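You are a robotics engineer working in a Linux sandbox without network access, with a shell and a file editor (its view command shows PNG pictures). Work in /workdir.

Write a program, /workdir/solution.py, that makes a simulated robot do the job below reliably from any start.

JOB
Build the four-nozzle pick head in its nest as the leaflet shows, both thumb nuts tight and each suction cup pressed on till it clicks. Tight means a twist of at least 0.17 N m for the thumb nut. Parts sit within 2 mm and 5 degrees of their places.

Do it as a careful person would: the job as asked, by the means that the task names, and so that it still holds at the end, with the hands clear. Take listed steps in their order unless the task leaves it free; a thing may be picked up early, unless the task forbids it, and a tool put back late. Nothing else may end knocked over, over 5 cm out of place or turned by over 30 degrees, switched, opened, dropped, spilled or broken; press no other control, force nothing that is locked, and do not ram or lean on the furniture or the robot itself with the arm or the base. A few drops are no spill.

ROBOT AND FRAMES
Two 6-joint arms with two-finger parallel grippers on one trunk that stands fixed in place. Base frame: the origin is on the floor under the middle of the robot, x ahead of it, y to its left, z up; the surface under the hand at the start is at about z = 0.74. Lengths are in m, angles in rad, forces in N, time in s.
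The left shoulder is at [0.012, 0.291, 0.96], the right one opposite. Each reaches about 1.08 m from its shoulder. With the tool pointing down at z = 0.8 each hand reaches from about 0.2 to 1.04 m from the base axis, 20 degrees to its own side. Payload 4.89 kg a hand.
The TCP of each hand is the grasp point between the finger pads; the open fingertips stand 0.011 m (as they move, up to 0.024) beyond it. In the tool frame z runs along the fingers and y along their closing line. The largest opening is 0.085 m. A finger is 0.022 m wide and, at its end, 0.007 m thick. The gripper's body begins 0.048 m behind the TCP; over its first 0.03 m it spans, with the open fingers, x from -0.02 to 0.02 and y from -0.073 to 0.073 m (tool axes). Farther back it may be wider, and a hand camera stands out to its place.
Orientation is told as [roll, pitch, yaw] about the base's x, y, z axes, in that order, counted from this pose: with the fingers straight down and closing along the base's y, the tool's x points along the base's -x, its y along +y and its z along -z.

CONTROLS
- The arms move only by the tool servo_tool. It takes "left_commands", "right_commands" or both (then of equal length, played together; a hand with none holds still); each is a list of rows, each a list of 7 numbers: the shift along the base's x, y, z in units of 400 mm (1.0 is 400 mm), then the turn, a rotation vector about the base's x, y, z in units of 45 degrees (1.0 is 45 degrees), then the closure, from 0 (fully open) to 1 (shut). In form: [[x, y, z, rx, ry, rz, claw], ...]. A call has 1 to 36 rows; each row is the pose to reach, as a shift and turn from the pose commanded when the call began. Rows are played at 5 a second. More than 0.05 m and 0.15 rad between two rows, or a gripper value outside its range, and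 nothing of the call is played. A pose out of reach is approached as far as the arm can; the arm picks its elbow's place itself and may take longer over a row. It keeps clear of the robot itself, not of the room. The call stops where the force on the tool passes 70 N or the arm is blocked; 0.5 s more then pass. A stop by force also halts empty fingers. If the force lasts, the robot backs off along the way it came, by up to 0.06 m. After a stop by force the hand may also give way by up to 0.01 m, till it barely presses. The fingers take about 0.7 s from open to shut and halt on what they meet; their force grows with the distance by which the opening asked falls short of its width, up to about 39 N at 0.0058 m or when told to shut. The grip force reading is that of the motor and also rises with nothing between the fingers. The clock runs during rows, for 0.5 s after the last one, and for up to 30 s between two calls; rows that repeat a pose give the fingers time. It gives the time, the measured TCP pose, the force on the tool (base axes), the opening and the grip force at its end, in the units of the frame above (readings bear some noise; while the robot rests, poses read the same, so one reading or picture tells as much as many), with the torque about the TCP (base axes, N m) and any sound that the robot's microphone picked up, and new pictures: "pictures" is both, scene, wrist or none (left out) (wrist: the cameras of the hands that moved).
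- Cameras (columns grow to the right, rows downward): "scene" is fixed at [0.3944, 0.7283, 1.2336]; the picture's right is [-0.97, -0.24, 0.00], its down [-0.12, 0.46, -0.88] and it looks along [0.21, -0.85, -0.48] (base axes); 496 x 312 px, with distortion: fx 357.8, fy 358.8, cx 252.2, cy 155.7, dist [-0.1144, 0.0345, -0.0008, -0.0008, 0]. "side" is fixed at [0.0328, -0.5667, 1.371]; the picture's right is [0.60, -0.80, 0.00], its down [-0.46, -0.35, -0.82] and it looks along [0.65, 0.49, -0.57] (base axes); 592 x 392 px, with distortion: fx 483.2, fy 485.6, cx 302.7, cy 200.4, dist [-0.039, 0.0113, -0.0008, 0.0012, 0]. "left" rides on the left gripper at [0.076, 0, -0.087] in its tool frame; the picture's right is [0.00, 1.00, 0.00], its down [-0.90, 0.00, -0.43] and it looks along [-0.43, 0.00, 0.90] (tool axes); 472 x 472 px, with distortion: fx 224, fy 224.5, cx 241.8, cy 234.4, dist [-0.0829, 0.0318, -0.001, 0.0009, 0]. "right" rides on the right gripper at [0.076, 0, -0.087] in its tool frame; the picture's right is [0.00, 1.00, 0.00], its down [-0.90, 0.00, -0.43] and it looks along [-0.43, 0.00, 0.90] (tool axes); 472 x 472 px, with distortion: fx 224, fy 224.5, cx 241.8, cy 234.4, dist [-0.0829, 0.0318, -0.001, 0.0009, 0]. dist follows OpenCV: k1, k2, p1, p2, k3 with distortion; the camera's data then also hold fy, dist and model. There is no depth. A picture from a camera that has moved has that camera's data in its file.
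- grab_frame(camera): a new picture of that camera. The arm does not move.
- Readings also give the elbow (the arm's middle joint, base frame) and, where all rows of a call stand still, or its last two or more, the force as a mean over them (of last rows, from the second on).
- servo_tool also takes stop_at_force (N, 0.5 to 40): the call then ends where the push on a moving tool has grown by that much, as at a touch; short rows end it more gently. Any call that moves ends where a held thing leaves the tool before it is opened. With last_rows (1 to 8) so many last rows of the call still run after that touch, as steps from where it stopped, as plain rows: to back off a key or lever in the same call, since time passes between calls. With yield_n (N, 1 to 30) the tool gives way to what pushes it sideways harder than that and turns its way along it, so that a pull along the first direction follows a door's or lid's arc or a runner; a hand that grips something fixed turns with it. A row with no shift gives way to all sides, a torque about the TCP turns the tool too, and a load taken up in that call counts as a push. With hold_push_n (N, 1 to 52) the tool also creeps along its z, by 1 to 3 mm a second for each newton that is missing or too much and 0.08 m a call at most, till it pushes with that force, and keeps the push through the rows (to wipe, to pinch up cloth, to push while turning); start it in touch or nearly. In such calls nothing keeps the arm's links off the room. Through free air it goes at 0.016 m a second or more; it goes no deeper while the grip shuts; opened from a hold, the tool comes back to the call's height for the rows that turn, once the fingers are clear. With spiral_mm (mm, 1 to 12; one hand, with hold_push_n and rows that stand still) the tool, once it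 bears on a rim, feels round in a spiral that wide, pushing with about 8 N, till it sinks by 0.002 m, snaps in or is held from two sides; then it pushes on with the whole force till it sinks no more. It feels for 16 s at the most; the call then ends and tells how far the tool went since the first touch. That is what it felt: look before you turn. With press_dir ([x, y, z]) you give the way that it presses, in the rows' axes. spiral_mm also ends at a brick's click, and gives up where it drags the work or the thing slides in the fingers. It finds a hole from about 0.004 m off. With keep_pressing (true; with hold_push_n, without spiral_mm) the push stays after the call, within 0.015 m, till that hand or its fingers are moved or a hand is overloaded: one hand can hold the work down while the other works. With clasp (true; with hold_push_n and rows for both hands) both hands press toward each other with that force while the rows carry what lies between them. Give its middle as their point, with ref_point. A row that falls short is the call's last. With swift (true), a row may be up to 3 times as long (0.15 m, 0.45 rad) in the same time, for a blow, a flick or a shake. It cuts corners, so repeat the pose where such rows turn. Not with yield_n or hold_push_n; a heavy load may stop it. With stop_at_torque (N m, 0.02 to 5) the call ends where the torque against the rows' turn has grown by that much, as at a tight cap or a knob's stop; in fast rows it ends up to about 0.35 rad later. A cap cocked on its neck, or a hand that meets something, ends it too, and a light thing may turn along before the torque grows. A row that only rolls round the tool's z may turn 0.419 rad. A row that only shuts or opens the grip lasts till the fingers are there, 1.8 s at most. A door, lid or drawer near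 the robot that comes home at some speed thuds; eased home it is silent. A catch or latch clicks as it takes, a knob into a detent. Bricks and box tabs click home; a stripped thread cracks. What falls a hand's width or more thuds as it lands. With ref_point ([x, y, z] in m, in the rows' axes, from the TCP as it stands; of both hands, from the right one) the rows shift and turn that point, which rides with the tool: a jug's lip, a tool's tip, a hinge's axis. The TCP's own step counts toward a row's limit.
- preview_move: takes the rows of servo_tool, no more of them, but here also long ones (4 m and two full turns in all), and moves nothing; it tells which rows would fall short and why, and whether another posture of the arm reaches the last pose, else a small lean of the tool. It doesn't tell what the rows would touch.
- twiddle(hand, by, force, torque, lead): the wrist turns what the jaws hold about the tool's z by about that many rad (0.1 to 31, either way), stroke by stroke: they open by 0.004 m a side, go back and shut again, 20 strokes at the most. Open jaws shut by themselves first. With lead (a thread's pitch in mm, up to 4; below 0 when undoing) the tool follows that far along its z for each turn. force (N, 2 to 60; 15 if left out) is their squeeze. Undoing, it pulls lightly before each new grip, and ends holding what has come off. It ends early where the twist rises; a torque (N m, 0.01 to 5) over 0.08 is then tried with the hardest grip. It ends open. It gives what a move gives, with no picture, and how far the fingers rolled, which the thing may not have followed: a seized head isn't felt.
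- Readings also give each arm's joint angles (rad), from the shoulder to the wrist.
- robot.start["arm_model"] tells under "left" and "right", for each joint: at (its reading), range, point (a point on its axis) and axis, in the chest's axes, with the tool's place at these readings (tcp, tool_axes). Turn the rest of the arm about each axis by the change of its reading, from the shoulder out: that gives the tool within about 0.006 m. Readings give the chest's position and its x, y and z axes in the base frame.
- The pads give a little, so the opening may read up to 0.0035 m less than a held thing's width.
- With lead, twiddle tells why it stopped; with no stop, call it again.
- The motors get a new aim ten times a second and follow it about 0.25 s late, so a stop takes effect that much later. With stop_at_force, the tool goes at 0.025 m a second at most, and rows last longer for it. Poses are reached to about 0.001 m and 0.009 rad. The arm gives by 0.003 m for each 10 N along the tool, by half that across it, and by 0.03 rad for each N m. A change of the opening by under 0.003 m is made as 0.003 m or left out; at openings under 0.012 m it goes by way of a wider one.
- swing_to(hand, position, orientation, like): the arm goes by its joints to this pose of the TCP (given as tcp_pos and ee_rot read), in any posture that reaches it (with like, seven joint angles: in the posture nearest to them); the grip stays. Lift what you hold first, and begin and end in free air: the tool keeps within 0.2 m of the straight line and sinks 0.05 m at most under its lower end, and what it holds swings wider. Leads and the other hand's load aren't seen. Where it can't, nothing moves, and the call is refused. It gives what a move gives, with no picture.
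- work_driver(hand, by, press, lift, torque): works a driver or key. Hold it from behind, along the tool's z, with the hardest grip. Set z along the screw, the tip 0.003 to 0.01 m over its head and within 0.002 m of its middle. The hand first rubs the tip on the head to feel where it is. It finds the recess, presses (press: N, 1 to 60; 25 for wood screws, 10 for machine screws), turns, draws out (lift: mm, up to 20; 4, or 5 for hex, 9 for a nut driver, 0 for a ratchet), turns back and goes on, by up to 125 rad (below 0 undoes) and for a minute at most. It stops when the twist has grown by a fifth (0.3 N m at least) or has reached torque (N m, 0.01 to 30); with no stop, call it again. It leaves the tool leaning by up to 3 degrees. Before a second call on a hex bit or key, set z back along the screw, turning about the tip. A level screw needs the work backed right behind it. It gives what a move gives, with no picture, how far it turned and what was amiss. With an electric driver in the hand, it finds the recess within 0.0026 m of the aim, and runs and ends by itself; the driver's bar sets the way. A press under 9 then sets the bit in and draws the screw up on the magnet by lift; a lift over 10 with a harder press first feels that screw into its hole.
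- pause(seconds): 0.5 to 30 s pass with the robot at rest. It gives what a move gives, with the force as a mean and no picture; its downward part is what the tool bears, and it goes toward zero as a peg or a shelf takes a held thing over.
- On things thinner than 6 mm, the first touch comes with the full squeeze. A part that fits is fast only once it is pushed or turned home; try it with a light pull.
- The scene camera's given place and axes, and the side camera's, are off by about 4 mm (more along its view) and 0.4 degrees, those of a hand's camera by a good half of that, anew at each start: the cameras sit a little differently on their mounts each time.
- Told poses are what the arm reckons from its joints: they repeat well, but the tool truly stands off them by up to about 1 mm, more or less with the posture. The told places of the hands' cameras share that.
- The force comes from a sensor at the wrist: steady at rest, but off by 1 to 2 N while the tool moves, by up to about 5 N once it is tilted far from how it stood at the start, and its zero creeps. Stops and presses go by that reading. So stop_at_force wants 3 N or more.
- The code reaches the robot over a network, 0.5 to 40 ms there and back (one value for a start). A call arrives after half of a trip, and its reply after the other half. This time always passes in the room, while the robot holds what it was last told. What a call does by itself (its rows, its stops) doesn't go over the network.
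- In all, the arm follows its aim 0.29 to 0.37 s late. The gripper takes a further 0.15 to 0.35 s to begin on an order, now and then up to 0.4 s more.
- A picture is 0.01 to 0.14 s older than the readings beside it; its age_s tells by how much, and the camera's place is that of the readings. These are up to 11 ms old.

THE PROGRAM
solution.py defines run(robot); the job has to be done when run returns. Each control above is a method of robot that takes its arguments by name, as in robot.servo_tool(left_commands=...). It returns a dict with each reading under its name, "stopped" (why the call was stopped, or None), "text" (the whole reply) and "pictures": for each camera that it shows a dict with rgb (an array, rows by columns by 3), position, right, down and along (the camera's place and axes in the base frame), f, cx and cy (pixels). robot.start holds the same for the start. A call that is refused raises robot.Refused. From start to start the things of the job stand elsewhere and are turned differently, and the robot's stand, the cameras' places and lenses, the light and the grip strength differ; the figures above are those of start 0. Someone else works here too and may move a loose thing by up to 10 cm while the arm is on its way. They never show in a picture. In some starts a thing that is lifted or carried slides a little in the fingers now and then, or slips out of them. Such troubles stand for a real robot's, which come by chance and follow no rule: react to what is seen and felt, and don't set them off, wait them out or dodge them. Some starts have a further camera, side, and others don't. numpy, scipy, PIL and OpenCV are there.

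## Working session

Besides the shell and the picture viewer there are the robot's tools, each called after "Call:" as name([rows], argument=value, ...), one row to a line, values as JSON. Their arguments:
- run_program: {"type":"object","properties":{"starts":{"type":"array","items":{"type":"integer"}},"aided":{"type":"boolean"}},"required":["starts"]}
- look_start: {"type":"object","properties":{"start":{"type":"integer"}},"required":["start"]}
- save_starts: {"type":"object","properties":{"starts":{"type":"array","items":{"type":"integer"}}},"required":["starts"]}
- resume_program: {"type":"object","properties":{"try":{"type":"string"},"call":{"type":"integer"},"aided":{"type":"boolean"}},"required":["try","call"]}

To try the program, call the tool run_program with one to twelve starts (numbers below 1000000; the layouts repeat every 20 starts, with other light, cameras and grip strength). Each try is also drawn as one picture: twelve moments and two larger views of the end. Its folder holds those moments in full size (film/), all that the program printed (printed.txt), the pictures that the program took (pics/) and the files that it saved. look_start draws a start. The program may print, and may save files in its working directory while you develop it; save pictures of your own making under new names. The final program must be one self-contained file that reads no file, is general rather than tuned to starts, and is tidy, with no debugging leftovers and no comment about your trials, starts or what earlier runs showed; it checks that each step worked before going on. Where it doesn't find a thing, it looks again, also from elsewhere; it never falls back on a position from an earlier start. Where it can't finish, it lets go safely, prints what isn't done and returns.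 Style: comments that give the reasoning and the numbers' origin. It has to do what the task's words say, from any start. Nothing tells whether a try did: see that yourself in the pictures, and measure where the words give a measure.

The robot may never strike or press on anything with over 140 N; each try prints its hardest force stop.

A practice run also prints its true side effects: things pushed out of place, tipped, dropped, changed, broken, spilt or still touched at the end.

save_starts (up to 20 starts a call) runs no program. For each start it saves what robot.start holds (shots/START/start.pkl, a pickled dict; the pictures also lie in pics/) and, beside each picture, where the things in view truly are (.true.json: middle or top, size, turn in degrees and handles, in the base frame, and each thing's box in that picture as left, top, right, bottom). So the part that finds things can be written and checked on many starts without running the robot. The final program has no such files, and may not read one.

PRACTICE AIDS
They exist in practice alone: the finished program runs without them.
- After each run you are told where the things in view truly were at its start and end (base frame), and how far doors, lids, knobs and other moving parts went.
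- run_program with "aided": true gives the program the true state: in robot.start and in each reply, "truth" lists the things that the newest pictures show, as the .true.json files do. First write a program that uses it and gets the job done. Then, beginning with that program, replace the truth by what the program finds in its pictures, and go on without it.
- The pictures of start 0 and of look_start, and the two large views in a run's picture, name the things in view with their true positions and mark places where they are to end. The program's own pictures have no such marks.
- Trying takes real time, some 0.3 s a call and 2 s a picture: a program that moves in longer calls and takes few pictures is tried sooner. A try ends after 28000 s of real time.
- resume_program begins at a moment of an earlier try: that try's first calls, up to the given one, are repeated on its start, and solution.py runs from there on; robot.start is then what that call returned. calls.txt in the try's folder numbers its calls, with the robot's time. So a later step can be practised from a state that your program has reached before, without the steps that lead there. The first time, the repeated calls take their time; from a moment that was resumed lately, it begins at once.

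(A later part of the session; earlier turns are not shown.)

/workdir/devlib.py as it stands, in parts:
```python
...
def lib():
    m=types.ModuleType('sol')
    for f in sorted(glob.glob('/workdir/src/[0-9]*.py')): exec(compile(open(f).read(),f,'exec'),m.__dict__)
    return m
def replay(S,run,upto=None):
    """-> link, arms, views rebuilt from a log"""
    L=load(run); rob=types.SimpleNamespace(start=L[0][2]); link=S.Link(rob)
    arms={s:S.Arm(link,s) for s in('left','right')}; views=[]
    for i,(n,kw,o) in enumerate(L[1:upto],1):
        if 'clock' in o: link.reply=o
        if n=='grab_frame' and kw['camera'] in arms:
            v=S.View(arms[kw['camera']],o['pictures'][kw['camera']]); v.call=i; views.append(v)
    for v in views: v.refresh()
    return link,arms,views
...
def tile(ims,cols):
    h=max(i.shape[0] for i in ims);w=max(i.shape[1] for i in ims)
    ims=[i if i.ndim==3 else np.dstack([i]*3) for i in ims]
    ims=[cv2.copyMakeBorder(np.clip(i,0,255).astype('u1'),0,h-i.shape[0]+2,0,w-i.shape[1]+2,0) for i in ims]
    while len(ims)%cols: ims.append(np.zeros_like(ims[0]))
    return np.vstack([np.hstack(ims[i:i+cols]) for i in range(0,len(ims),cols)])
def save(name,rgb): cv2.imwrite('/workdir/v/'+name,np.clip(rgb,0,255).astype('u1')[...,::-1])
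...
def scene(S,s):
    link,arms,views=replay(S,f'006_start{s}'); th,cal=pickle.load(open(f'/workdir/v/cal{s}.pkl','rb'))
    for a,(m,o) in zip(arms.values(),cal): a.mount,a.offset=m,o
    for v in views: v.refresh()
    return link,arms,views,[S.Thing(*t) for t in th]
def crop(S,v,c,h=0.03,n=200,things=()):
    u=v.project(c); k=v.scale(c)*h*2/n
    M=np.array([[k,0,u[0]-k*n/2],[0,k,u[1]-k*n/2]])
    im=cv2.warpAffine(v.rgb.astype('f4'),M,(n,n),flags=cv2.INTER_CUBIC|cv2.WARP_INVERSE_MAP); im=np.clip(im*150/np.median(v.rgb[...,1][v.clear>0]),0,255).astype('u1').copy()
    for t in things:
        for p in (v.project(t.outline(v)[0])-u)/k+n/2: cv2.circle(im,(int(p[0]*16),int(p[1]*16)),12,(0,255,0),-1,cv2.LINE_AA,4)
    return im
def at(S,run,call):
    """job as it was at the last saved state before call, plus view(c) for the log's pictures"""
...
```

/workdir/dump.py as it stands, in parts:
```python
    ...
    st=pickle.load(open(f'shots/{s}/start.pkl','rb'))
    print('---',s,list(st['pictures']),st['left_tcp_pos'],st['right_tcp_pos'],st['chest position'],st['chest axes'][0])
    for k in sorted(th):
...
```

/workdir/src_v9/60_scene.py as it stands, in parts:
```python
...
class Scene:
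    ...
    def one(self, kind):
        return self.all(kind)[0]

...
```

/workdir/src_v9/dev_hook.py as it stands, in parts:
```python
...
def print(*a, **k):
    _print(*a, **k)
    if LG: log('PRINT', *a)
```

Call:
run_program(starts=[4009,4013,4015,4016,1202,1205,1207,1214])

```text
start 4009: the program ran to its end; ended at 791 s after 272 calls; force stops 0; side effects: none; picture: runs/031_start4009/film.png
truly, at the start (base frame, m): manifold block middle [0.758, 0.034, 0.777], turned -89.0 degrees; guide bush middle [0.501, 0.052, 0.753], turned 84.0 degrees; nozzle shaft middle [0.715, 0.333, 0.777], turned -93.0 degrees; guide bush middle [0.514, 0.314, 0.753], turned 60.0 degrees; nozzle shaft middle [0.713, 0.291, 0.777], turned -93.0 degrees; guide bush middle [0.744, 0.259, 0.753], turned 127.0 degrees; nozzle shaft middle [0.711, 0.249, 0.777], turned -93.0 degrees; guide bush middle [0.564, 0.416, 0.753], turned -12.0 degrees; nozzle shaft middle [0.709, 0.207, 0.777], turned -93.0 degrees; spacer sleeve middle [0.69, -0.231, 0.757], turned -9.0 degrees; spacer sleeve middle [0.693, -0.047, 0.757], turned -22.0 degrees; keeper bar middle [0.44, 0.129, 0.744], turned 97.0 degrees; suction cup middle [0.769, -0.332, 0.751], turned -50.0 degrees; suction cup middle [0.667, 0.144, 0.751], turned 173.0 degrees; suction cup middle [0.479, -0.128, 0.751], turned -86.0 degrees; suction cup middle [0.516, 0.089, 0.751], turned -117.0 degrees
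truly, at the end (base frame, m): manifold block middle [0.605, 0.04, 0.787], turned -90.0 degrees; guide bush middle [0.605, 0.079, 0.773], turned 84.0 degrees; nozzle shaft middle [0.606, 0.001, 0.797], turned -93.0 degrees; guide bush middle [0.606, 0.027, 0.773], turned 60.0 degrees; nozzle shaft middle [0.606, 0.028, 0.797], turned -93.0 degrees; guide bush middle [0.605, 0.053, 0.773], turned 37.0 degrees; nozzle shaft middle [0.606, 0.053, 0.797], turned -93.0 degrees; guide bush middle [0.606, 0.001, 0.773], turned -11.0 degrees; nozzle shaft middle [0.605, 0.079, 0.797], turned -93.0 degrees; spacer sleeve middle [0.605, -0.035, 0.791], turned -9.0 degrees; spacer sleeve middle [0.606, 0.116, 0.791], turned -22.0 degrees; keeper bar middle [0.606, 0.04, 0.812], turned 90.0 degrees; suction cup middle [0.606, 0.028, 0.832], turned -49.0 degrees; suction cup middle [0.606, 0.001, 0.831], turned -171.0 degrees; suction cup middle [0.605, 0.079, 0.831], turned -85.0 degrees; suction cup middle [0.606, 0.053, 0.831], turned -117.0 degrees
The pick head is built.

start 4013: the program ran to its end; ended at 961 s after 365 calls; force stops 0; side effects: none; picture: runs/031_start4013/film.png
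truly, at the start (base frame, m): manifold block middle [0.511, 0.069, 0.777], turned -163.0 degrees; guide bush middle [0.517, 0.225, 0.753], turned -63.0 degrees; nozzle shaft middle [0.771, 0.254, 0.777], turned -122.0 degrees; guide bush middle [0.656, 0.362, 0.753], turned 46.0 degrees; nozzle shaft middle [0.749, 0.218, 0.777], turned -122.0 degrees; guide bush middle [0.652, 0.255, 0.753], turned 151.0 degrees; nozzle shaft middle [0.726, 0.183, 0.777], turned -122.0 degrees; guide bush middle [0.711, -0.121, 0.753], turned 45.0 degrees; nozzle shaft middle [0.704, 0.147, 0.777], turned -122.0 degrees; spacer sleeve middle [0.726, 0.086, 0.757], turned 158.0 degrees; spacer sleeve middle [0.568, -0.128, 0.757], turned -115.0 degrees; keeper bar middle [0.526, -0.037, 0.744], turned 19.0 degrees; suction cup middle [0.896, -0.314, 0.751], turned -176.0 degrees; suction cup middle [0.653, -0.056, 0.761], turned -154.0 degrees; suction cup middle [0.793, -0.194, 0.751], turned -91.0 degrees; suction cup middle [0.511, -0.308, 0.751], turned 147.0 degrees
truly, at the end (base frame, m): manifold block middle [0.655, -0.01, 0.787], turned -90.0 degrees; guide bush middle [0.655, -0.049, 0.773], turned -1.0 degrees; nozzle shaft middle [0.655, -0.049, 0.797], turned -120.0 degrees; guide bush middle [0.655, -0.023, 0.773], turned 48.0 degrees; nozzle shaft middle [0.655, -0.024, 0.797], turned -121.0 degrees; guide bush middle [0.655, 0.029, 0.773], turned 151.0 degrees; nozzle shaft middle [0.655, 0.003, 0.797], turned -121.0 degrees; guide bush middle [0.655, 0.003, 0.773], turned 41.0 degrees; nozzle shaft middle [0.655, 0.028, 0.797], turned -122.0 degrees; spacer sleeve middle [0.656, 0.066, 0.791], turned 158.0 degrees; spacer sleeve middle [0.655, -0.086, 0.791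], turned -115.0 degrees; keeper bar middle [0.655, -0.011, 0.812], turned 90.0 degrees; suction cup middle [0.655, -0.023, 0.831], turned 155.0 degrees; suction cup middle [0.655, 0.003, 0.831], turned -154.0 degrees; suction cup middle [0.655, 0.029, 0.831], turned -91.0 degrees; suction cup middle [0.655, -0.049, 0.831], turned 147.0 degrees
the bush is not where it was; trying again
the left hand was stopped: stopped in row 10 (left hand): the held thing left the tool; the commanded pose is now the measured one; trying again
there was no room to take the bush; trying again
the shaft is not where it was; trying again
The pick head is built.

start 4015: the program ran to its end; ended at 898 s after 319 calls; force stops 0; side effects: none; picture: runs/031_start4015/film.png
truly, at the start (base frame, m): manifold block middle [0.747, 0.1, 0.777], turned -96.0 degrees; guide bush middle [0.622, 0.431, 0.753], turned 17.0 degrees; nozzle shaft middle [0.53, 0.372, 0.777], turned -62.0 degrees; guide bush middle [0.69, 0.201, 0.753], turned -160.0 degrees; nozzle shaft middle [0.55, 0.335, 0.777], turned -62.0 degrees; guide bush middle [0.424, -0.015, 0.753], turned -102.0 degrees; nozzle shaft middle [0.569, 0.298, 0.777], turned -62.0 degrees; guide bush middle [0.59, -0.087, 0.758], turned 5.0 degrees; nozzle shaft middle [0.589, 0.261, 0.777], turned -62.0 degrees; spacer sleeve middle [0.522, 0.084, 0.757], turned 21.0 degrees; spacer sleeve middle [0.488, -0.349, 0.757], turned 59.0 degrees; keeper bar middle [0.418, -0.092, 0.744], turned -122.0 degrees; suction cup middle [0.552, -0.302, 0.751], turned 162.0 degrees; suction cup middle [0.653, 0.015, 0.747], turned -87.0 degrees; suction cup middle [0.604, -0.145, 0.76], turned 159.0 degrees; suction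 cup middle [0.74, -0.08, 0.751], turned -145.0 degrees
truly, at the end (base frame, m): manifold block middle [0.605, 0.04, 0.787], turned 90.0 degrees; guide bush middle [0.605, 0.027, 0.773], turned 17.0 degrees; nozzle shaft middle [0.605, 0.001, 0.797], turned -62.0 degrees; guide bush middle [0.605, 0.079, 0.773], turned -160.0 degrees; nozzle shaft middle [0.605, 0.027, 0.797], turned -62.0 degrees; guide bush middle [0.605, 0.053, 0.773], turned -102.0 degrees; nozzle shaft middle [0.605, 0.053, 0.797], turned -62.0 degrees; guide bush middle [0.605, 0.001, 0.773], turned -72.0 degrees; nozzle shaft middle [0.605, 0.079, 0.797], turned -62.0 degrees; spacer sleeve middle [0.606, 0.116, 0.791], turned 21.0 degrees; spacer sleeve middle [0.605, -0.036, 0.791], turned 43.0 degrees; keeper bar middle [0.605, 0.04, 0.812], turned -90.0 degrees; suction cup middle [0.605, 0.027, 0.831], turned 164.0 degrees; suction cup middle [0.605, 0.001, 0.831], turned -47.0 degrees; suction cup middle [0.605, 0.079, 0.831], turned 161.0 degrees; suction cup middle [0.605, 0.053, 0.831], turned -144.0 degrees
the nut is not where it was; trying again
The pick head is built.

start 4016: the program ran to its end; ended at 837 s after 310 calls; force stops 0; side effects: none; picture: runs/031_start4016/film.png
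truly, at the start (base frame, m): manifold block middle [0.849, -0.074, 0.777], turned -86.0 degrees; guide bush middle [0.811, 0.249, 0.753], turned 137.0 degrees; nozzle shaft middle [0.781, 0.185, 0.777], turned -90.0 degrees; guide bush middle [0.746, -0.002, 0.763], turned -169.0 degrees; nozzle shaft middle [0.781, 0.143, 0.777], turned -90.0 degrees; guide bush middle [0.689, 0.174, 0.753], turned 12.0 degrees; nozzle shaft middle [0.781, 0.101, 0.777], turned -90.0 degrees; guide bush middle [0.823, 0.209, 0.753], turned 77.0 degrees; nozzle shaft middle [0.781, 0.059, 0.777], turned -90.0 degrees; spacer sleeve middle [0.854, -0.405, 0.757], turned -133.0 degrees; spacer sleeve middle [0.84, -0.496, 0.757], turned -5.0 degrees; keeper bar middle [0.599, -0.094, 0.744], turned 169.0 degrees; suction cup middle [0.625, -0.181, 0.751], turned -77.0 degrees; suction cup middle [0.581, -0.339, 0.751], turned 10.0 degrees; suction cup middle [0.916, -0.428, 0.751], turned -147.0 degrees; suction cup middle [0.829, -0.455, 0.751], turned 30.0 degrees
truly, at the end (base frame, m): manifold block middle [0.755, -0.11, 0.787], turned -90.0 degrees; guide bush middle [0.755, -0.149, 0.773], turned 138.0 degrees; nozzle shaft middle [0.755, -0.149, 0.797], turned -90.0 degrees; guide bush middle [0.755, -0.071, 0.773], turned -169.0 degrees; nozzle shaft middle [0.755, -0.122, 0.797], turned -89.0 degrees; guide bush middle [0.755, -0.097, 0.773], turned 102.0 degrees; nozzle shaft middle [0.755, -0.097, 0.797], turned -90.0 degrees; guide bush middle [0.755, -0.123, 0.773], turned 108.0 degrees; nozzle shaft middle [0.755, -0.07, 0.797], turned -90.0 degrees; spacer sleeve middle [0.755, -0.034, 0.791], turned -133.0 degrees; spacer sleeve middle [0.755, -0.186, 0.791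], turned -5.0 degrees; keeper bar middle [0.755, -0.11, 0.812], turned 90.0 degrees; suction cup middle [0.755, -0.07, 0.831], turned -77.0 degrees; suction cup middle [0.755, -0.097, 0.831], turned 10.0 degrees; suction cup middle [0.755, -0.122, 0.831], turned -146.0 degrees; suction cup middle [0.755, -0.149, 0.831], turned 30.0 degrees
the nut is not plain to see in its place; trying again
the nut is not where it was; trying again
The pick head is built.

start 1202: the program ran to its end; ended at 350 s after 172 calls; force stops 0; side effects: none; picture: runs/031_start1202/film.png
truly, at the start (base frame, m): manifold block middle [0.774, 0.022, 0.777], turned 110.0 degrees; guide bush middle [0.747, 0.311, 0.753], turned 179.0 degrees; nozzle shaft middle [0.642, 0.329, 0.777], turned -88.0 degrees; guide bush middle [0.483, 0.119, 0.753], turned -76.0 degrees; nozzle shaft middle [0.643, 0.288, 0.777], turned -88.0 degrees; guide bush middle [0.519, 0.272, 0.753], turned 117.0 degrees; nozzle shaft middle [0.644, 0.246, 0.777], turned -88.0 degrees; guide bush middle [0.658, 0.384, 0.753], turned 73.0 degrees; nozzle shaft middle [0.646, 0.204, 0.777], turned -88.0 degrees; spacer sleeve middle [0.492, -0.342, 0.757], turned 65.0 degrees; spacer sleeve middle [0.819, -0.189, 0.757], turned 39.0 degrees; keeper bar middle [0.499, -0.068, 0.744], turned 165.0 degrees; suction cup middle [0.78, -0.31, 0.751], turned -20.0 degrees; suction cup middle [0.576, -0.005, 0.751], turned 133.0 degrees; suction cup middle [0.605, 0.048, 0.748], turned 88.0 degrees; suction cup middle [0.535, 0.04, 0.751], turned -174.0 degrees
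truly, at the end (base frame, m): manifold block middle [0.712, 0.036, 0.777], turned 91.0 degrees; guide bush middle [0.747, 0.311, 0.753], turned 179.0 degrees; nozzle shaft middle [0.642, 0.329, 0.777], turned -88.0 degrees; guide bush middle [0.483, 0.119, 0.753], turned -76.0 degrees; nozzle shaft middle [0.643, 0.288, 0.777], turned -88.0 degrees; guide bush middle [0.519, 0.272, 0.753], turned 117.0 degrees; nozzle shaft middle [0.644, 0.246, 0.777], turned -88.0 degrees; guide bush middle [0.658, 0.384, 0.753], turned 73.0 degrees; nozzle shaft middle [0.646, 0.204, 0.777], turned -88.0 degrees; spacer sleeve middle [0.492, -0.342, 0.757], turned 65.0 degrees; spacer sleeve middle [0.819, -0.189, 0.757], turned 39.0 degrees; keeper bar middle [0.499, -0.068, 0.744], turned 165.0 degrees; suction cup middle [0.78, -0.31, 0.751], turned -20.0 degrees; suction cup middle [0.576, -0.005, 0.751], turned 133.0 degrees; suction cup middle [0.605, 0.048, 0.748], turned 88.0 degrees; suction cup middle [0.535, 0.04, 0.751], turned -174.0 degrees
sabotage; trying again
there was no room to take the block; trying again
there was no room to take the block; trying again
there was no room to take the block; trying again
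there was no room to take the block; trying again
there was no room to take the block; trying again
there was no room to take the block; trying again
there was no room to take the block; trying again
there was no room to take the block; trying again
Not fitted: block, bush, bush, bush, bush, shaft, shaft, shaft, shaft, sleeve, sleeve, bar, nut, nut, black cup, black cup, blue cup, blue cup

start 1205: the program ran to its end; ended at 1036 s after 425 calls; force stops 0; side effects: none; picture: runs/031_start1205/film.png
truly, at the start (base frame, m): manifold block middle [0.828, -0.111, 0.777], turned 82.0 degrees; guide bush middle [0.592, -0.035, 0.753], turned 33.0 degrees; nozzle shaft middle [0.684, 0.166, 0.777], turned -119.0 degrees; guide bush middle [0.534, -0.097, 0.753], turned 63.0 degrees; nozzle shaft middle [0.663, 0.13, 0.777], turned -119.0 degrees; guide bush middle [0.703, -0.084, 0.763], turned 135.0 degrees; nozzle shaft middle [0.643, 0.093, 0.777], turned -119.0 degrees; guide bush middle [0.859, 0.089, 0.753], turned 98.0 degrees; nozzle shaft middle [0.622, 0.056, 0.777], turned -119.0 degrees; spacer sleeve middle [0.57, -0.297, 0.757], turned 21.0 degrees; spacer sleeve middle [0.489, -0.286, 0.747], turned -82.0 degrees; keeper bar middle [0.521, -0.287, 0.744], turned -84.0 degrees; suction cup middle [0.577, -0.088, 0.751], turned 137.0 degrees; suction cup middle [0.617, -0.254, 0.751], turned 39.0 degrees; suction cup middle [0.841, 0.038, 0.751], turned -129.0 degrees; suction cup middle [0.705, -0.264, 0.76], turned 123.0 degrees
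truly, at the end (base frame, m): manifold block middle [0.705, -0.06, 0.787], turned 90.0 degrees; guide bush middle [0.705, -0.021, 0.773], turned 33.0 degrees; nozzle shaft middle [0.705, -0.099, 0.797], turned -119.0 degrees; guide bush middle [0.705, -0.047, 0.773], turned 114.0 degrees; nozzle shaft middle [0.705, -0.073, 0.797], turned -119.0 degrees; guide bush middle [0.705, -0.073, 0.773], turned 135.0 degrees; nozzle shaft middle [0.705, -0.047, 0.797], turned -117.0 degrees; guide bush middle [0.705, -0.099, 0.773], turned 98.0 degrees; nozzle shaft middle [0.706, -0.021, 0.797], turned -119.0 degrees; spacer sleeve middle [0.706, 0.016, 0.791], turned 20.0 degrees; spacer sleeve middle [0.705, -0.136, 0.791], turned -71.0 degrees; keeper bar middle [0.706, -0.06, 0.812], turned -90.0 degrees; suction cup middle [0.706, -0.021, 0.831], turned 136.0 degrees; suction cup middle [0.705, -0.099, 0.831], turned 54.0 degrees; suction cup middle [0.705, -0.073, 0.831], turned -129.0 degrees; suction cup middle [0.705, -0.047, 0.831], turned 123.0 degrees
sabotage; trying again
sabotage; trying again
sabotage; trying again
sabotage; trying again
the right hand was stopped: stopped in row 5 (right hand): the held thing left the tool; the commanded pose is now the measured one; trying again
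the bar is not plain to see in its place; trying again
sabotage; trying again
The pick head is built.

start 1207: the program ran to its end; ended at 500 s after 254 calls; force stops 0; side effects: none; picture: runs/031_start1207/film.png
truly, at the start (base frame, m): manifold block middle [0.69, 0.052, 0.777], turned -114.0 degrees; guide bush middle [0.474, 0.166, 0.761], turned 10.0 degrees; nozzle shaft middle [0.635, 0.308, 0.777], turned -93.0 degrees; guide bush middle [0.669, 0.364, 0.753], turned 22.0 degrees; nozzle shaft middle [0.633, 0.266, 0.777], turned -93.0 degrees; guide bush middle [0.582, 0.399, 0.753], turned -99.0 degrees; nozzle shaft middle [0.631, 0.224, 0.777], turned -93.0 degrees; guide bush middle [0.49, -0.023, 0.753], turned 174.0 degrees; nozzle shaft middle [0.628, 0.182, 0.777], turned -93.0 degrees; spacer sleeve middle [0.761, -0.091, 0.757], turned -20.0 degrees; spacer sleeve middle [0.413, -0.106, 0.757], turned -80.0 degrees; keeper bar middle [0.394, 0.155, 0.744], turned 16.0 degrees; suction cup middle [0.698, -0.11, 0.751], turned 115.0 degrees; suction cup middle [0.494, -0.277, 0.751], turned 89.0 degrees; suction cup middle [0.784, -0.165, 0.751], turned 32.0 degrees; suction cup middle [0.419, -0.196, 0.751], turned -8.0 degrees
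truly, at the end (base frame, m): manifold block middle [0.605, 0.04, 0.787], turned -90.0 degrees; guide bush middle [0.605, 0.079, 0.773], turned 10.0 degrees; nozzle shaft middle [0.635, 0.308, 0.777], turned -93.0 degrees; guide bush middle [0.606, 0.053, 0.773], turned 22.0 degrees; nozzle shaft middle [0.633, 0.266, 0.777], turned -93.0 degrees; guide bush middle [0.606, 0.027, 0.773], turned -99.0 degrees; nozzle shaft middle [0.631, 0.224, 0.777], turned -93.0 degrees; guide bush middle [0.534, 0.016, 0.767], turned 167.0 degrees; nozzle shaft middle [0.628, 0.182, 0.777], turned -93.0 degrees; spacer sleeve middle [0.761, -0.091, 0.757], turned -20.0 degrees; spacer sleeve middle [0.413, -0.106, 0.757], turned -80.0 degrees; keeper bar middle [0.394, 0.155, 0.744], turned 16.0 degrees; suction cup middle [0.698, -0.11, 0.751], turned 115.0 degrees; suction cup middle [0.494, -0.277, 0.751], turned 89.0 degrees; suction cup middle [0.784, -0.165, 0.751], turned 32.0 degrees; suction cup middle [0.419, -0.196, 0.751], turned -8.0 degrees
sabotage; trying again
sabotage; trying again
Not fitted: bush, shaft, shaft, shaft, shaft, sleeve, sleeve, bar, nut, nut, black cup, black cup, blue cup, blue cup

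start 1214: the program ran to its end; ended at 551 s after 338 calls; force stops 1, the hardest at 70 N; side effects: ph board b was pushed out of place; picture: runs/031_start1214/film.png
truly, at the start (base frame, m): manifold block middle [0.786, -0.044, 0.777], turned -89.0 degrees; guide bush middle [0.725, 0.108, 0.753], turned -167.0 degrees; nozzle shaft middle [0.687, 0.309, 0.777], turned -79.0 degrees; guide bush middle [0.715, 0.364, 0.753], turned 124.0 degrees; nozzle shaft middle [0.695, 0.268, 0.777], turned -79.0 degrees; guide bush middle [0.578, 0.117, 0.753], turned -159.0 degrees; nozzle shaft middle [0.703, 0.227, 0.777], turned -79.0 degrees; guide bush middle [0.651, -0.035, 0.758], turned -89.0 degrees; nozzle shaft middle [0.711, 0.186, 0.777], turned -79.0 degrees; spacer sleeve middle [0.536, -0.086, 0.757], turned -167.0 degrees; spacer sleeve middle [0.728, -0.011, 0.757], turned 46.0 degrees; keeper bar middle [0.414, 0.082, 0.744], turned -116.0 degrees; suction cup middle [0.661, 0.045, 0.761], turned 56.0 degrees; suction cup middle [0.548, -0.123, 0.751], turned 152.0 degrees; suction cup middle [0.758, -0.262, 0.751], turned 93.0 degrees; suction cup middle [0.521, 0.075, 0.751], turned 156.0 degrees
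truly, at the end (base frame, m): manifold block middle [0.655, -0.03, 0.79], turned -90.0 degrees; guide bush middle [0.43, -0.094, 0.753], turned -169.0 degrees; nozzle shaft middle [0.687, 0.309, 0.777], turned -79.0 degrees; guide bush middle [0.715, 0.364, 0.753], turned 124.0 degrees; nozzle shaft middle [0.695, 0.268, 0.777], turned -79.0 degrees; guide bush middle [0.588, 0.014, 0.748], turned 179.0 degrees; nozzle shaft middle [0.703, 0.227, 0.777], turned -79.0 degrees; guide bush middle [0.459, -0.02, 0.753], turned -123.0 degrees; nozzle shaft middle [0.711, 0.186, 0.777], turned -79.0 degrees; spacer sleeve middle [0.517, -0.088, 0.747], turned -88.0 degrees; spacer sleeve middle [0.727, -0.011, 0.757], turned 45.0 degrees; keeper bar middle [0.414, 0.082, 0.744], turned -116.0 degrees; suction cup middle [0.549, -0.004, 0.751], turned 56.0 degrees; suction cup middle [0.533, -0.124, 0.747], turned 94.0 degrees; suction cup middle [0.758, -0.262, 0.751], turned 93.0 degrees; suction cup middle [0.521, 0.075, 0.751], turned 156.0 degrees
sabotage; trying again
the right hand was stopped: stopped in row 14 (right hand): the force on the tool passed its limit at 70 N (the readings are from after the stop); the commanded pose is now the measured one; trying again
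the bush is not where it was; trying again
the bush did not go home; trying again
the bush did not go home; trying again
sabotage; trying again
the bush did not go home; trying again
the bush did not go home; trying again
the left hand was stopped: stopped in row 10 (left hand): the held thing left the tool; the commanded pose is now the measured one; trying again
the bush did not go home; trying again
the bush did not go home; trying again
Not fitted: bush, bush, bush, bush, shaft, shaft, shaft, shaft, sleeve, sleeve, bar, nut, nut, black cup, black cup, blue cup, blue cup
```

```bash
cd /workdir; grep -h review runs/031*/dev.txt | cut -c1-330; echo; cut -c1-200 runs/031_start1214/dev.txt | head -70
```

```text
#424 62s review block 0.88 bush 0.00 bush 0.00 bush 0.00 bush 0.00 shaft 0.00 shaft 0.00 shaft 0.00 shaft 0.00 sleeve 0.00 sleeve 0.00 bar 0.99 nut 0.89 nut 0.84 black cup 0.87 black cup 0.92 blue cup 0.61 blue cup 0.61
#271 38s review block 0.95 bush 0.00 bush 0.00 bush 0.00 bush 0.00 shaft 0.00 shaft 0.00 shaft 0.00 shaft 0.00 sleeve 0.00 sleeve 0.00 bar 0.96 nut 0.87 nut 0.84 black cup 0.83 black cup 0.81 blue cup 0.58 blue cup 0.53
#363 62s review block 0.95 bush 0.00 bush 0.00 bush 0.00 bush 0.00 shaft 0.00 shaft 0.00 shaft 0.00 shaft 0.00 sleeve 0.00 sleeve 0.00 bar 0.95 nut 0.86 nut 0.85 black cup 0.89 black cup 0.92 blue cup 0.61 blue cup 0.62
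#317 51s review block 0.95 bush 0.00 bush 0.00 bush 0.00 bush 0.00 shaft 0.00 shaft 0.00 shaft 0.00 shaft 0.00 sleeve 0.00 sleeve 0.00 bar 0.99 nut 0.87 nut 0.79 black cup 0.88 black cup 0.91 blue cup 0.61 blue cup 0.58
#309 50s review block 0.94 bush 0.00 bush 0.00 bush 0.00 bush 0.00 shaft 0.00 shaft 0.00 shaft 0.00 shaft 0.00 sleeve 0.00 sleeve 0.00 bar 0.96 nut 0.93 nut 0.80 black cup 0.85 black cup 0.87 blue cup 0.61 blue cup 0.59

#49 24s ==== STEP 0 block 49
#49 24s stock nes 0.59 rac 0.98 sha 0.90 blo 0.93 bar 0.91 sha 0.68 sha 0.72 sha 0.68 sha 0.69 bla 0.95 blu 0.93 sle 0.90 nut 0.90 blu 0.89 nut 0.89 bus 0.87 sle 0.86 bus 0.83 bla 0.77 bus 0.76 bus 0.
#49 24s ASIDE black cup [0.661 0.045 0.75] [0 0 1] -> [0.55 -0.005 0.74] [0 0 1]
#52 25s hover black cup left [-0.028 0.027 0] 0.764
#54 25s grip black cup [0.212 0.06 0.058] 16.7
#56 25s tap [-0.069 0.197 0] [1.5 0.1 1.1] stopped in row 1 (left hand): touch
#59 25s placed black cup [0.55 -0.004 0.74] 0.985
#63 26s inspect bush [0.638 -0.035 0.76] [1 0.027 -0.015] 0.737
#63 26s ASIDE bush [0.638 -0.035 0.76] [1 0.027 -0.015] -> [0.475 -0.035 0.74] [0 0 1]
#69 26s hover bush right [-0.012 -0.078 0] 0.527
#71 26s grip bush [-0.092 0.101 -0.084] 15.6
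#74 27s tap [0.127 0.005 0.124] [0.1 0.2 -0.3] stopped in row 1 (right hand): touch
#77 27s placed bush [0.477 -0.035 0.74] 0.956
#80 27s hover block right [0.005 0.169 0] 0.962
#82 27s grip block [-0.046 -0.304 0.319] 34
#85 27s SABOTAGE block 5 8 [0.727 -0.029 0.818]
#86 27s still held 0.0347
#86 27s PRINT sabotage; trying again
#87 31s PRINT the right hand was stopped: stopped in row 14 (right hand): the force on the tool passed its limit at 70 N (the readings are from after the stop); the commanded pose is now the measured 
#125 58s hover block right [-0.052 -0.029 0] 0.696
#127 58s grip block [0.089 -0.152 -0.081] 34
#129 58s tap [0.231 -0.458 2.1] [0.1 0.5 -3.7] stopped in row 1 (right hand): touch
#132 58s follow [-0.047 1 0]
#132 58s seated block [0.57 0.55 0.46 0.36]
#132 58s ==== STEP 1 bush 132
#135 58s hover bush right [0 0 0] 0
#135 58s PRINT the bush is not where it was; trying again
#149 60s hover bush left [0.008 0.062 0] 0.892
#151 60s grip bush [-0.008 -0.244 0.343] 15.6
#153 60s tap [0.211 -0.059 24.3] [1.6 -1 2] stopped in row 1 (left hand): touch
#154 60s tap [0.711 0.741 24.3] [0.7 -0.9 1] stopped in row 4 (left hand): touch
#155 60s tap [0.711 -0.459 24.1] [2.3 -0.9 1.4] stopped in row 4 (left hand): touch
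#156 60s tap [-1.589 0.141 24.7] [1.5 -1.3 1.7] stopped in row 4 (left hand): touch
#157 60s tap [1.111 1.241 24.1] [2 -0.9 1.9] stopped in row 4 (left hand): touch
#158 60s tap [-0.589 -1.559 23.9] [1.4 -1.5 0.7] stopped in row 4 (left hand): touch
#159 60s tap [-1.289 0.841 23.6] [0.8 -0.8 0.6] stopped in row 4 (left hand): touch
#160 60s tap [0.611 -0.559 14.8] [0.5 -0.3 2.1] stopped in row 4 (left hand): touch
#161 60s tap [0.011 -0.159 14.7] [0.1 -0.2 1.1] stopped in row 4 (left hand): touch
#162 60s tap [0.011 -0.159 14.4] [0.1 0.7 0.8] stopped in row 4 (left hand): touch
#163 60s tap [1.911 1.641 14.2] [0 -0.1 2] stopped in row 4 (left hand): touch
#164 60s tap [0.311 2.141 14] [0.3 -0.8 1.6] stopped in row 4 (left hand): touch
#165 60s tap [-2.189 1.741 13.8] [-0.1 0 1.6] stopped in row 4 (left hand): touch
#166 60s tap [-1.389 -1.659 13.7] [0.1 0.5 1.9] stopped in row 4 (left hand): touch
#167 60s tap [-0.489 -2.759 13.4] [0.5 -0.7 1.8] stopped in row 4 (left hand): touch
#168 60s tap [1.811 -0.459 13.1] [-0.4 -0.2 2.3] stopped in row 4 (left hand): touch
#168 60s PRINT the bush did not go home; trying again
#170 60s tap [-0.157 0.341 -2.2] [0 -0.5 0.9] stopped in row 1 (left hand): touch
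#173 60s placed bush [0.43 -0.094 0.74] 0.875
#176 60s hover bush left [-0.032 0.308 0] 0.9
#178 60s grip bush [-0.044 -0.111 -0.257] 16
#180 61s tap [0.111 -0.293 14.7] [0.2 0.5 1.8] stopped in row 1 (left hand): touch
#181 61s tap [-0.689 0.207 14.3] [0.3 -1.1 1.7] stopped in row 4 (left hand): touch
#182 61s tap [1.611 -0.293 14.3] [0.3 -0.8 2.4] stopped in row 4 (left hand): touch
#183 61s tap [-0.989 0.607 14] [0.2 -0.4 2] stopped in row 4 (left hand): touch
#184 61s tap [0.511 0.407 13.7] [0.9 0.2 1.5] stopped in row 4 (left hand): touch
#185 61s tap [-0.789 -0.493 13.4] [0.2 -0.5 1.7] stopped in row 4 (left hand): touch
#186 61s tap [-0.289 0.107 13.2] [0.2 0.2 2.5] stopped in row 4 (left hand): touch
#187 61s tap [0.511 -0.393 12.7] [0.2 -0.2 2.1] stopped in row 4 (left hand): touch
#188 61s tap [0.511 -0.293 12.4] [0.1 -0.1 1.7] stopped in row 4 (left hand): touch
#189 61s tap [-0.289 0.407 12.4] [0.4 -0.8 1.5] stopped in row 4 (left hand): touch
#190 61s tap [1.811 1.007 11.9] [-0.2 -0.9 2.2] stopped in row 4 (left hand): touch
#191 61s tap [0.411 2.807 11.8] [-0.1 -0.6 2] stopped in row 4 (left hand): touch
#192 61s tap [-1.789 0.607 11.4] [1.2 -0.7 1.4] stopped in row 4 (left hand): touch
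#193 61s tap [-2.589 -1.593 11.3] [0.3 -0.8 2] stopped in row 4 (left hand): touch
#194 61s tap [0.411 -1.593 10.9] [0.6 -0.7 1.5] stopped in row 4 (left hand): touch
#195 61s tap [2.011 -1.793 10.9] [0.4 -0.4 1.8] stopped in row 4 (left hand): touch
#195 61s PRINT the bush did not go home; trying again
#198 61s SABOTAGE bush 3 11 [0.657 0.028 0.848]
#199 61s PRINT sabotage; trying again
#206 61s seated bush [0.19 0.21 0.18 0.23 0.26 0.26 0.27 0.31]
```

```bash
cd /workdir && cut -c1-200 runs/031_start1202/dev.txt | head -40; echo; cut -c1-200 runs/031_start1207/dev.txt | tail -42; cat pc.py
```

```text
#49 28s ==== STEP 0 block 49
#49 28s stock nes 0.59 rac 0.98 sha 0.91 blo 0.93 bar 0.96 sha 0.76 sha 0.75 sha 0.74 sha 0.71 nut 0.94 sle 0.94 bla 0.93 blu 0.90 sle 0.90 blu 0.90 bus 0.87 bus 0.85 bus 0.84 nut 0.83 bus 0.81 bla 0.
#52 29s hover block left [0.05 -0.026 0] 0.946
#54 29s grip block [0.473 0.036 0.429] 33.9
#57 29s SABOTAGE block 4 6 [0.708 0.032 0.8]
#58 29s PRINT sabotage; trying again
#66 29s seated block [0.33 0.22 0.2 0.17]
#74 41s SHOVE block [0.713 0.036 0.752] [0.711 0.137 0.774] [0.711 0.113 0.774]
#86 42s PRINT there was no room to take the block; trying again
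#86 55s SHOVE block [0.713 0.036 0.752] [0.711 0.137 0.774] [0.711 0.113 0.774]
#98 56s PRINT there was no room to take the block; trying again
#98 69s SHOVE block [0.713 0.036 0.752] [0.711 0.137 0.774] [0.711 0.113 0.774]
#110 70s PRINT there was no room to take the block; trying again
#110 82s SHOVE block [0.713 0.036 0.752] [0.711 0.137 0.774] [0.711 0.113 0.774]
#122 83s PRINT there was no room to take the block; trying again
#122 93s SHOVE block [0.713 0.036 0.752] [0.711 0.137 0.774] [0.711 0.113 0.774]
#134 94s PRINT there was no room to take the block; trying again
#134 107s SHOVE block [0.713 0.036 0.752] [0.711 0.137 0.774] [0.712 0.113 0.774]
#146 108s PRINT there was no room to take the block; trying again
#146 120s SHOVE block [0.713 0.036 0.752] [0.711 0.137 0.774] [0.712 0.113 0.774]
#158 122s PRINT there was no room to take the block; trying again
#158 132s SHOVE block [0.713 0.036 0.752] [0.711 0.137 0.774] [0.712 0.113 0.774]
#170 133s PRINT there was no room to take the block; trying again
#172 134s PRINT Not fitted: block, bush, bush, bush, bush, shaft, shaft, shaft, shaft, sleeve, sleeve, bar, nut, nut, black cup, black cup, blue cup, blue cup
#172 134s cpu 134

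#57 28s SABOTAGE block 4 8 [0.674 0.05 0.8]
#58 28s PRINT sabotage; trying again
#65 28s seated block [0.22 0.14 0.18 0.07]
#76 30s hover block left [-0.085 -0.145 0] 0.97
#78 30s grip block [0.277 0.033 -0.162] 33.8
#80 30s tap [0.528 0.089 0.2] [-0.2 -0.7 -2.9] stopped in row 1 (left hand): touch
#83 30s follow [0.179 0.227 0]
#83 30s seated block [0.96 0.69 0.48 0.32]
#83 30s ==== STEP 1 bush 83
#86 30s hover bush left [-0.118 -0.134 0] 0.872
#88 30s grip bush [-0.343 0.159 -0.137] 15.8
#91 30s SABOTAGE bush 4 7 [0.534 0.016 0.808]
#92 30s PRINT sabotage; trying again
#104 84s hover bush left [0.218 -0.223 0] 0.858
#106 84s grip bush [0.534 -0.259 0.063] 15.5
#108 84s tap [-0.027 0.209 0.1] [-0.2 0.7 0.4] stopped in row 1 (left hand): touch
#111 84s follow [0.352 0.252 0]
#111 84s seated bush [0.89 0.52 0.32 0.34 0.31 0.27 0.34 0.3]
#111 84s ==== STEP 2 bush 111
#114 84s hover bush left [-0.137 -0.231 0] 0.912
#116 84s grip bush [0.069 0.108 -0.637] 15.8
#118 84s tap [0.181 -0.285 0] [-0.7 0.3 1.5] stopped in row 1 (left hand): touch
#121 84s follow [0.254 -0.217 0]
#121 84s seated bush [0.83 0.6 0.32 0.32 0.26 0.25 0.3 0.28]
#121 84s ==== STEP 3 bush 121
#124 85s hover bush left [0.042 -0.236 0] 0.91
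#126 85s grip bush [-0.387 0.206 -0.337] 15.5
#128 85s tap [0.037 -0.175 0] [-1 0.2 1.8] stopped in row 1 (left hand): touch
#131 85s follow [-0.045 0.218 0]
#131 85s seated bush [0.86 0.52 0.31 0.3 0.26 0.23 0.3 0.27]
#131 85s ==== STEP 4 bush 131
#136 85s inspect bush [0.57 0.024 0.757] [0 0 1] 0
#140 86s inspect bush [0.528 0.004 0.758] [0.573 0.745 -0.343] 0.394
#146 86s seated bush [0 0 0 0 0 0 0 0]
#178 269s inspect bush [0.592 -0.576 0.74] [0 0 1] 0.373
#183 270s inspect bush [0.534 0.018 0.74] [0 0 1] 0.449
#187 270s inspect bush [0.534 0.017 0.74] [0 0 1] 0.326
#218 470s inspect bush [0.534 0.014 0.74] [0 0 1] 0.439
#223 471s inspect bush [0.595 -0.577 0.74] [0 0 1] 0.398
#253 642s inspect bush [0.534 -0.004 0.758] [-0.065 0.911 -0.408] 0.416
#254 642s PRINT Not fitted: bush, shaft, shaft, shaft, shaft, sleeve, sleeve, bar, nut, nut, black cup, black cup, blue cup, blue cup
#254 642s cpu 642
# pc.py half n cols  run:lo-hi:x,y,z ...  -> v/a.png crops round a point
from devlib import *
import sys
S=lib(); ims=[]
for a in sys.argv[4:]:
    run,r,p=a.split(':'); lo,hi=map(int,r.split('-')); job,views,L=at(S,run,lo); p=np.array(list(map(float,p.split(','))))
    for v in views(lo,hi):
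        if v.sees(p) or lo==hi:
            im=crop(S,v,p,float(sys.argv[1]),int(sys.argv[2])); cv2.putText(im,'%s %d'%(run[9:],v.call),(4,14),0,0.45,(255,255,0),1); ims.append(im)
    del L
save('a.png',tile(ims,int(sys.argv[3])))
```

```bash
cd /workdir && python3 pc.py 0.06 300 5 031_start1207:132-146:0.534,0.016,0.767 031_start1207:179-187:0.534,0.016,0.767 && cp v/a.png v/b.png && python3 pc.py 0.13 330 4 031_start1202:60-72:0.69,0.036,0.76 031_start1214:77-79:0.76,-0.04,0.76 031_start1214:88-96:0.68,-0.04,0.76 031_start1214:124-133:0.66,-0.04,0.76
```

```text
(no output)
```

View /workdir/v/b.png

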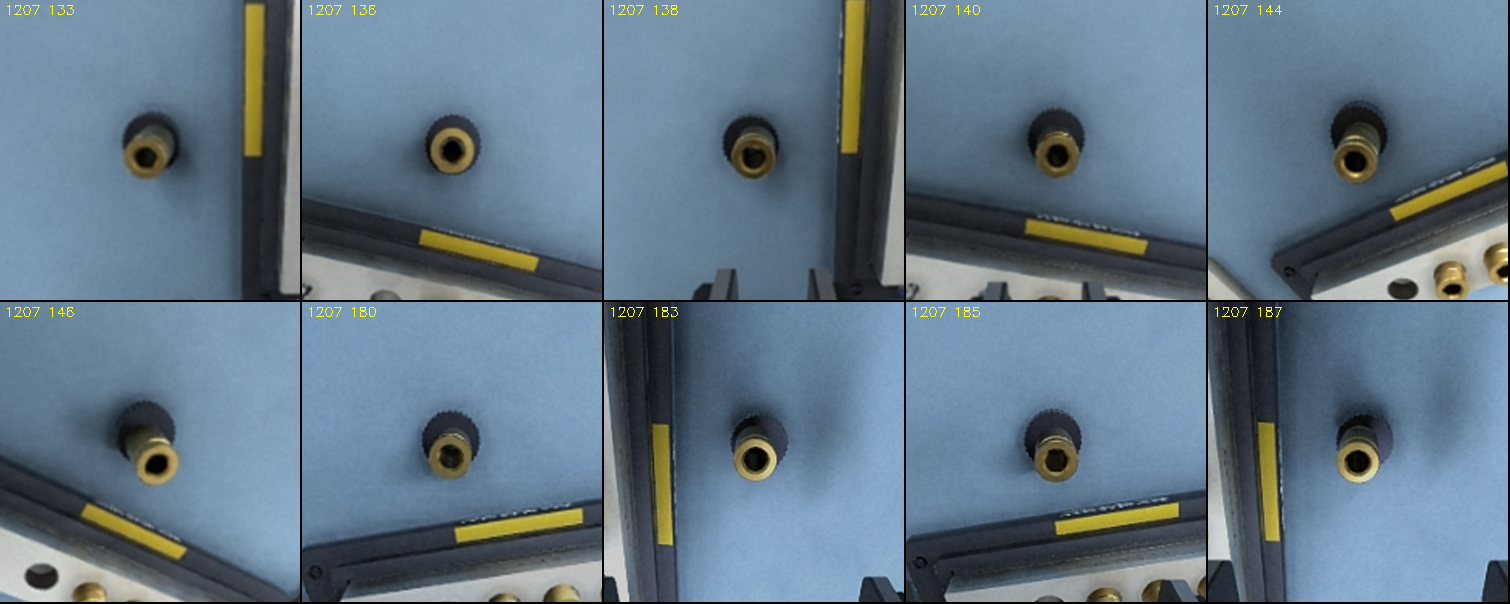

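View /workdir/v/a.png

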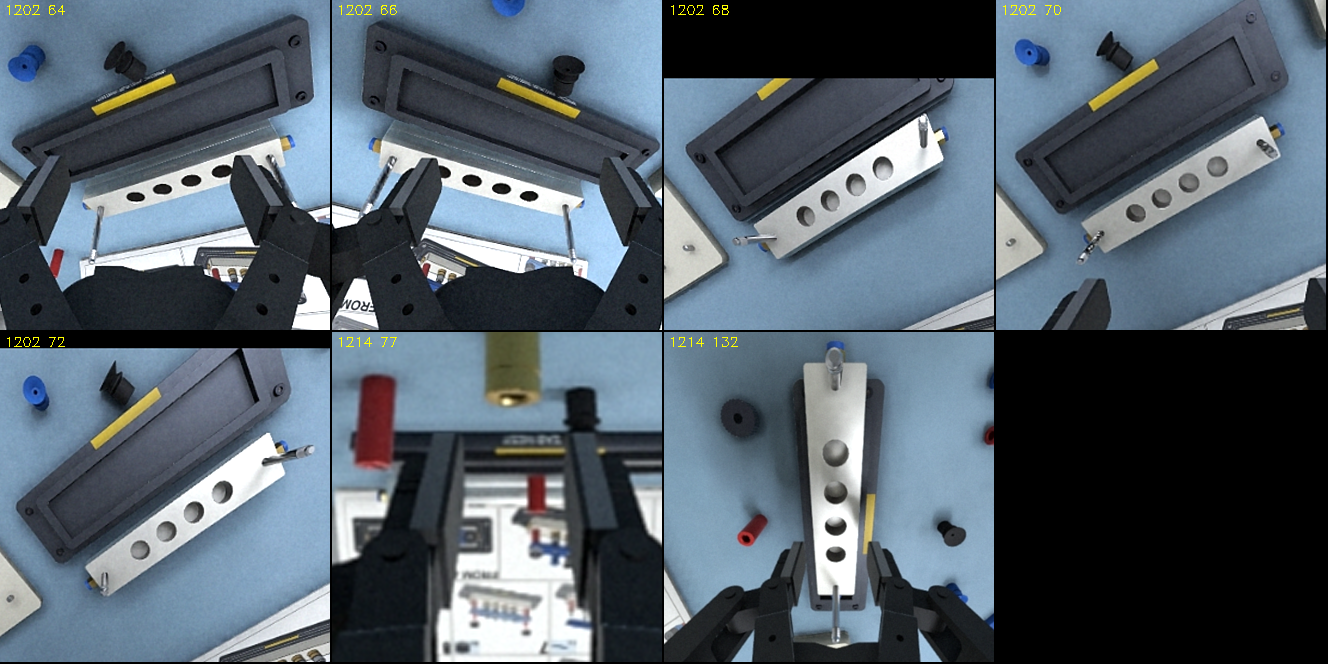

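```bash
cd /workdir && cat > t64.py <<'E'
from devlib import *
S=lib()
job,views,L=at(S,'031_start1214',132)
for t in job.scene.things:
    if not t.round: print(t.kind,t.pos,np.degrees(t.yaw),t.axis,t.score)
print([ (i,L[i][0]) for i in range(84,133) if L[i][0]=='grab_frame'])
for i in range(83,90): print(i,L[i][0],L[i][2].get('right_tcp_pos'),L[i][2].get('right_contact_force'),L[i][2].get('right_finger_gap'),L[i][2].get('stopped'))
ims=[]
for v in views(88,133):
    if v.call in (125,132) or len(ims)<4:
        ims.append(crop(S,v,np.array([.62,-.05,.75]),0.2,460,[job.scene.one('nest')])); cv2.putText(ims[-1],str(v.call),(4,14),0,0.5,(255,255,0),1)
save('a.png',tile(ims,3))
E
python3 t64.py
```

```text
nest [ 0.6551 -0.0099  0.74  ] -89.93150577208907 [0. 0. 1.] 0.58968073
shaft rack [0.6737 0.2428 0.74  ] -79.22661072041264 [0. 0. 1.] 0.9717323434387549
bar [0.4142 0.0816 0.74  ] -116.21264377326102 [0. 0. 1.] 0.921150013418901
rack [ 0.5472 -0.3271  0.74  ] -30.16212779349666 [0. 0. 1.] 0.9882455673003825
block [ 0.6551 -0.0089  0.75  ] -89.93150577208907 [0. 0. 1.] 0.0
[(90, 'grab_frame'), (92, 'grab_frame'), (94, 'grab_frame'), (96, 'grab_frame'), (99, 'grab_frame'), (100, 'grab_frame'), (102, 'grab_frame'), (103, 'grab_frame'), (105, 'grab_frame'), (106, 'grab_frame'), (108, 'grab_frame'), (109, 'grab_frame'), (111, 'grab_frame'), (112, 'grab_frame'), (114, 'grab_frame'), (115, 'grab_frame'), (117, 'grab_frame'), (118, 'grab_frame'), (120, 'grab_frame'), (121, 'grab_frame'), (125, 'grab_frame'), (132, 'grab_frame')]
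83 servo_tool [0.7268, -0.0286, 0.8184] [-0.5, 0.0, -3.6] 0.034 None
84 servo_tool [0.727, -0.0285, 0.8182] [0.1, -0.4, -0.4] 0.0476 None
85 servo_tool [0.727, -0.0285, 0.8181] [0.1, -0.2, -0.5] 0.0476 None
86 servo_tool [0.7266, -0.0285, 0.8181] [-0.5, -0.5, -0.6] 0.0347 None
87 servo_tool [0.3997, -0.1702, 0.7879] [0.1, 1.5, 0.5] 0.015 stopped in row 14 (right hand): the force on the tool passed its limit at 70 N (the readings are from after the stop); the commanded pose is now the measured one
88 servo_tool [0.3997, -0.1705, 0.7881] [-0.2, 0.1, -0.3] 0.0445 None
89 servo_tool [0.5533, -0.0727, 0.9012] [0.0, -0.2, -0.5] 0.0445 None
```

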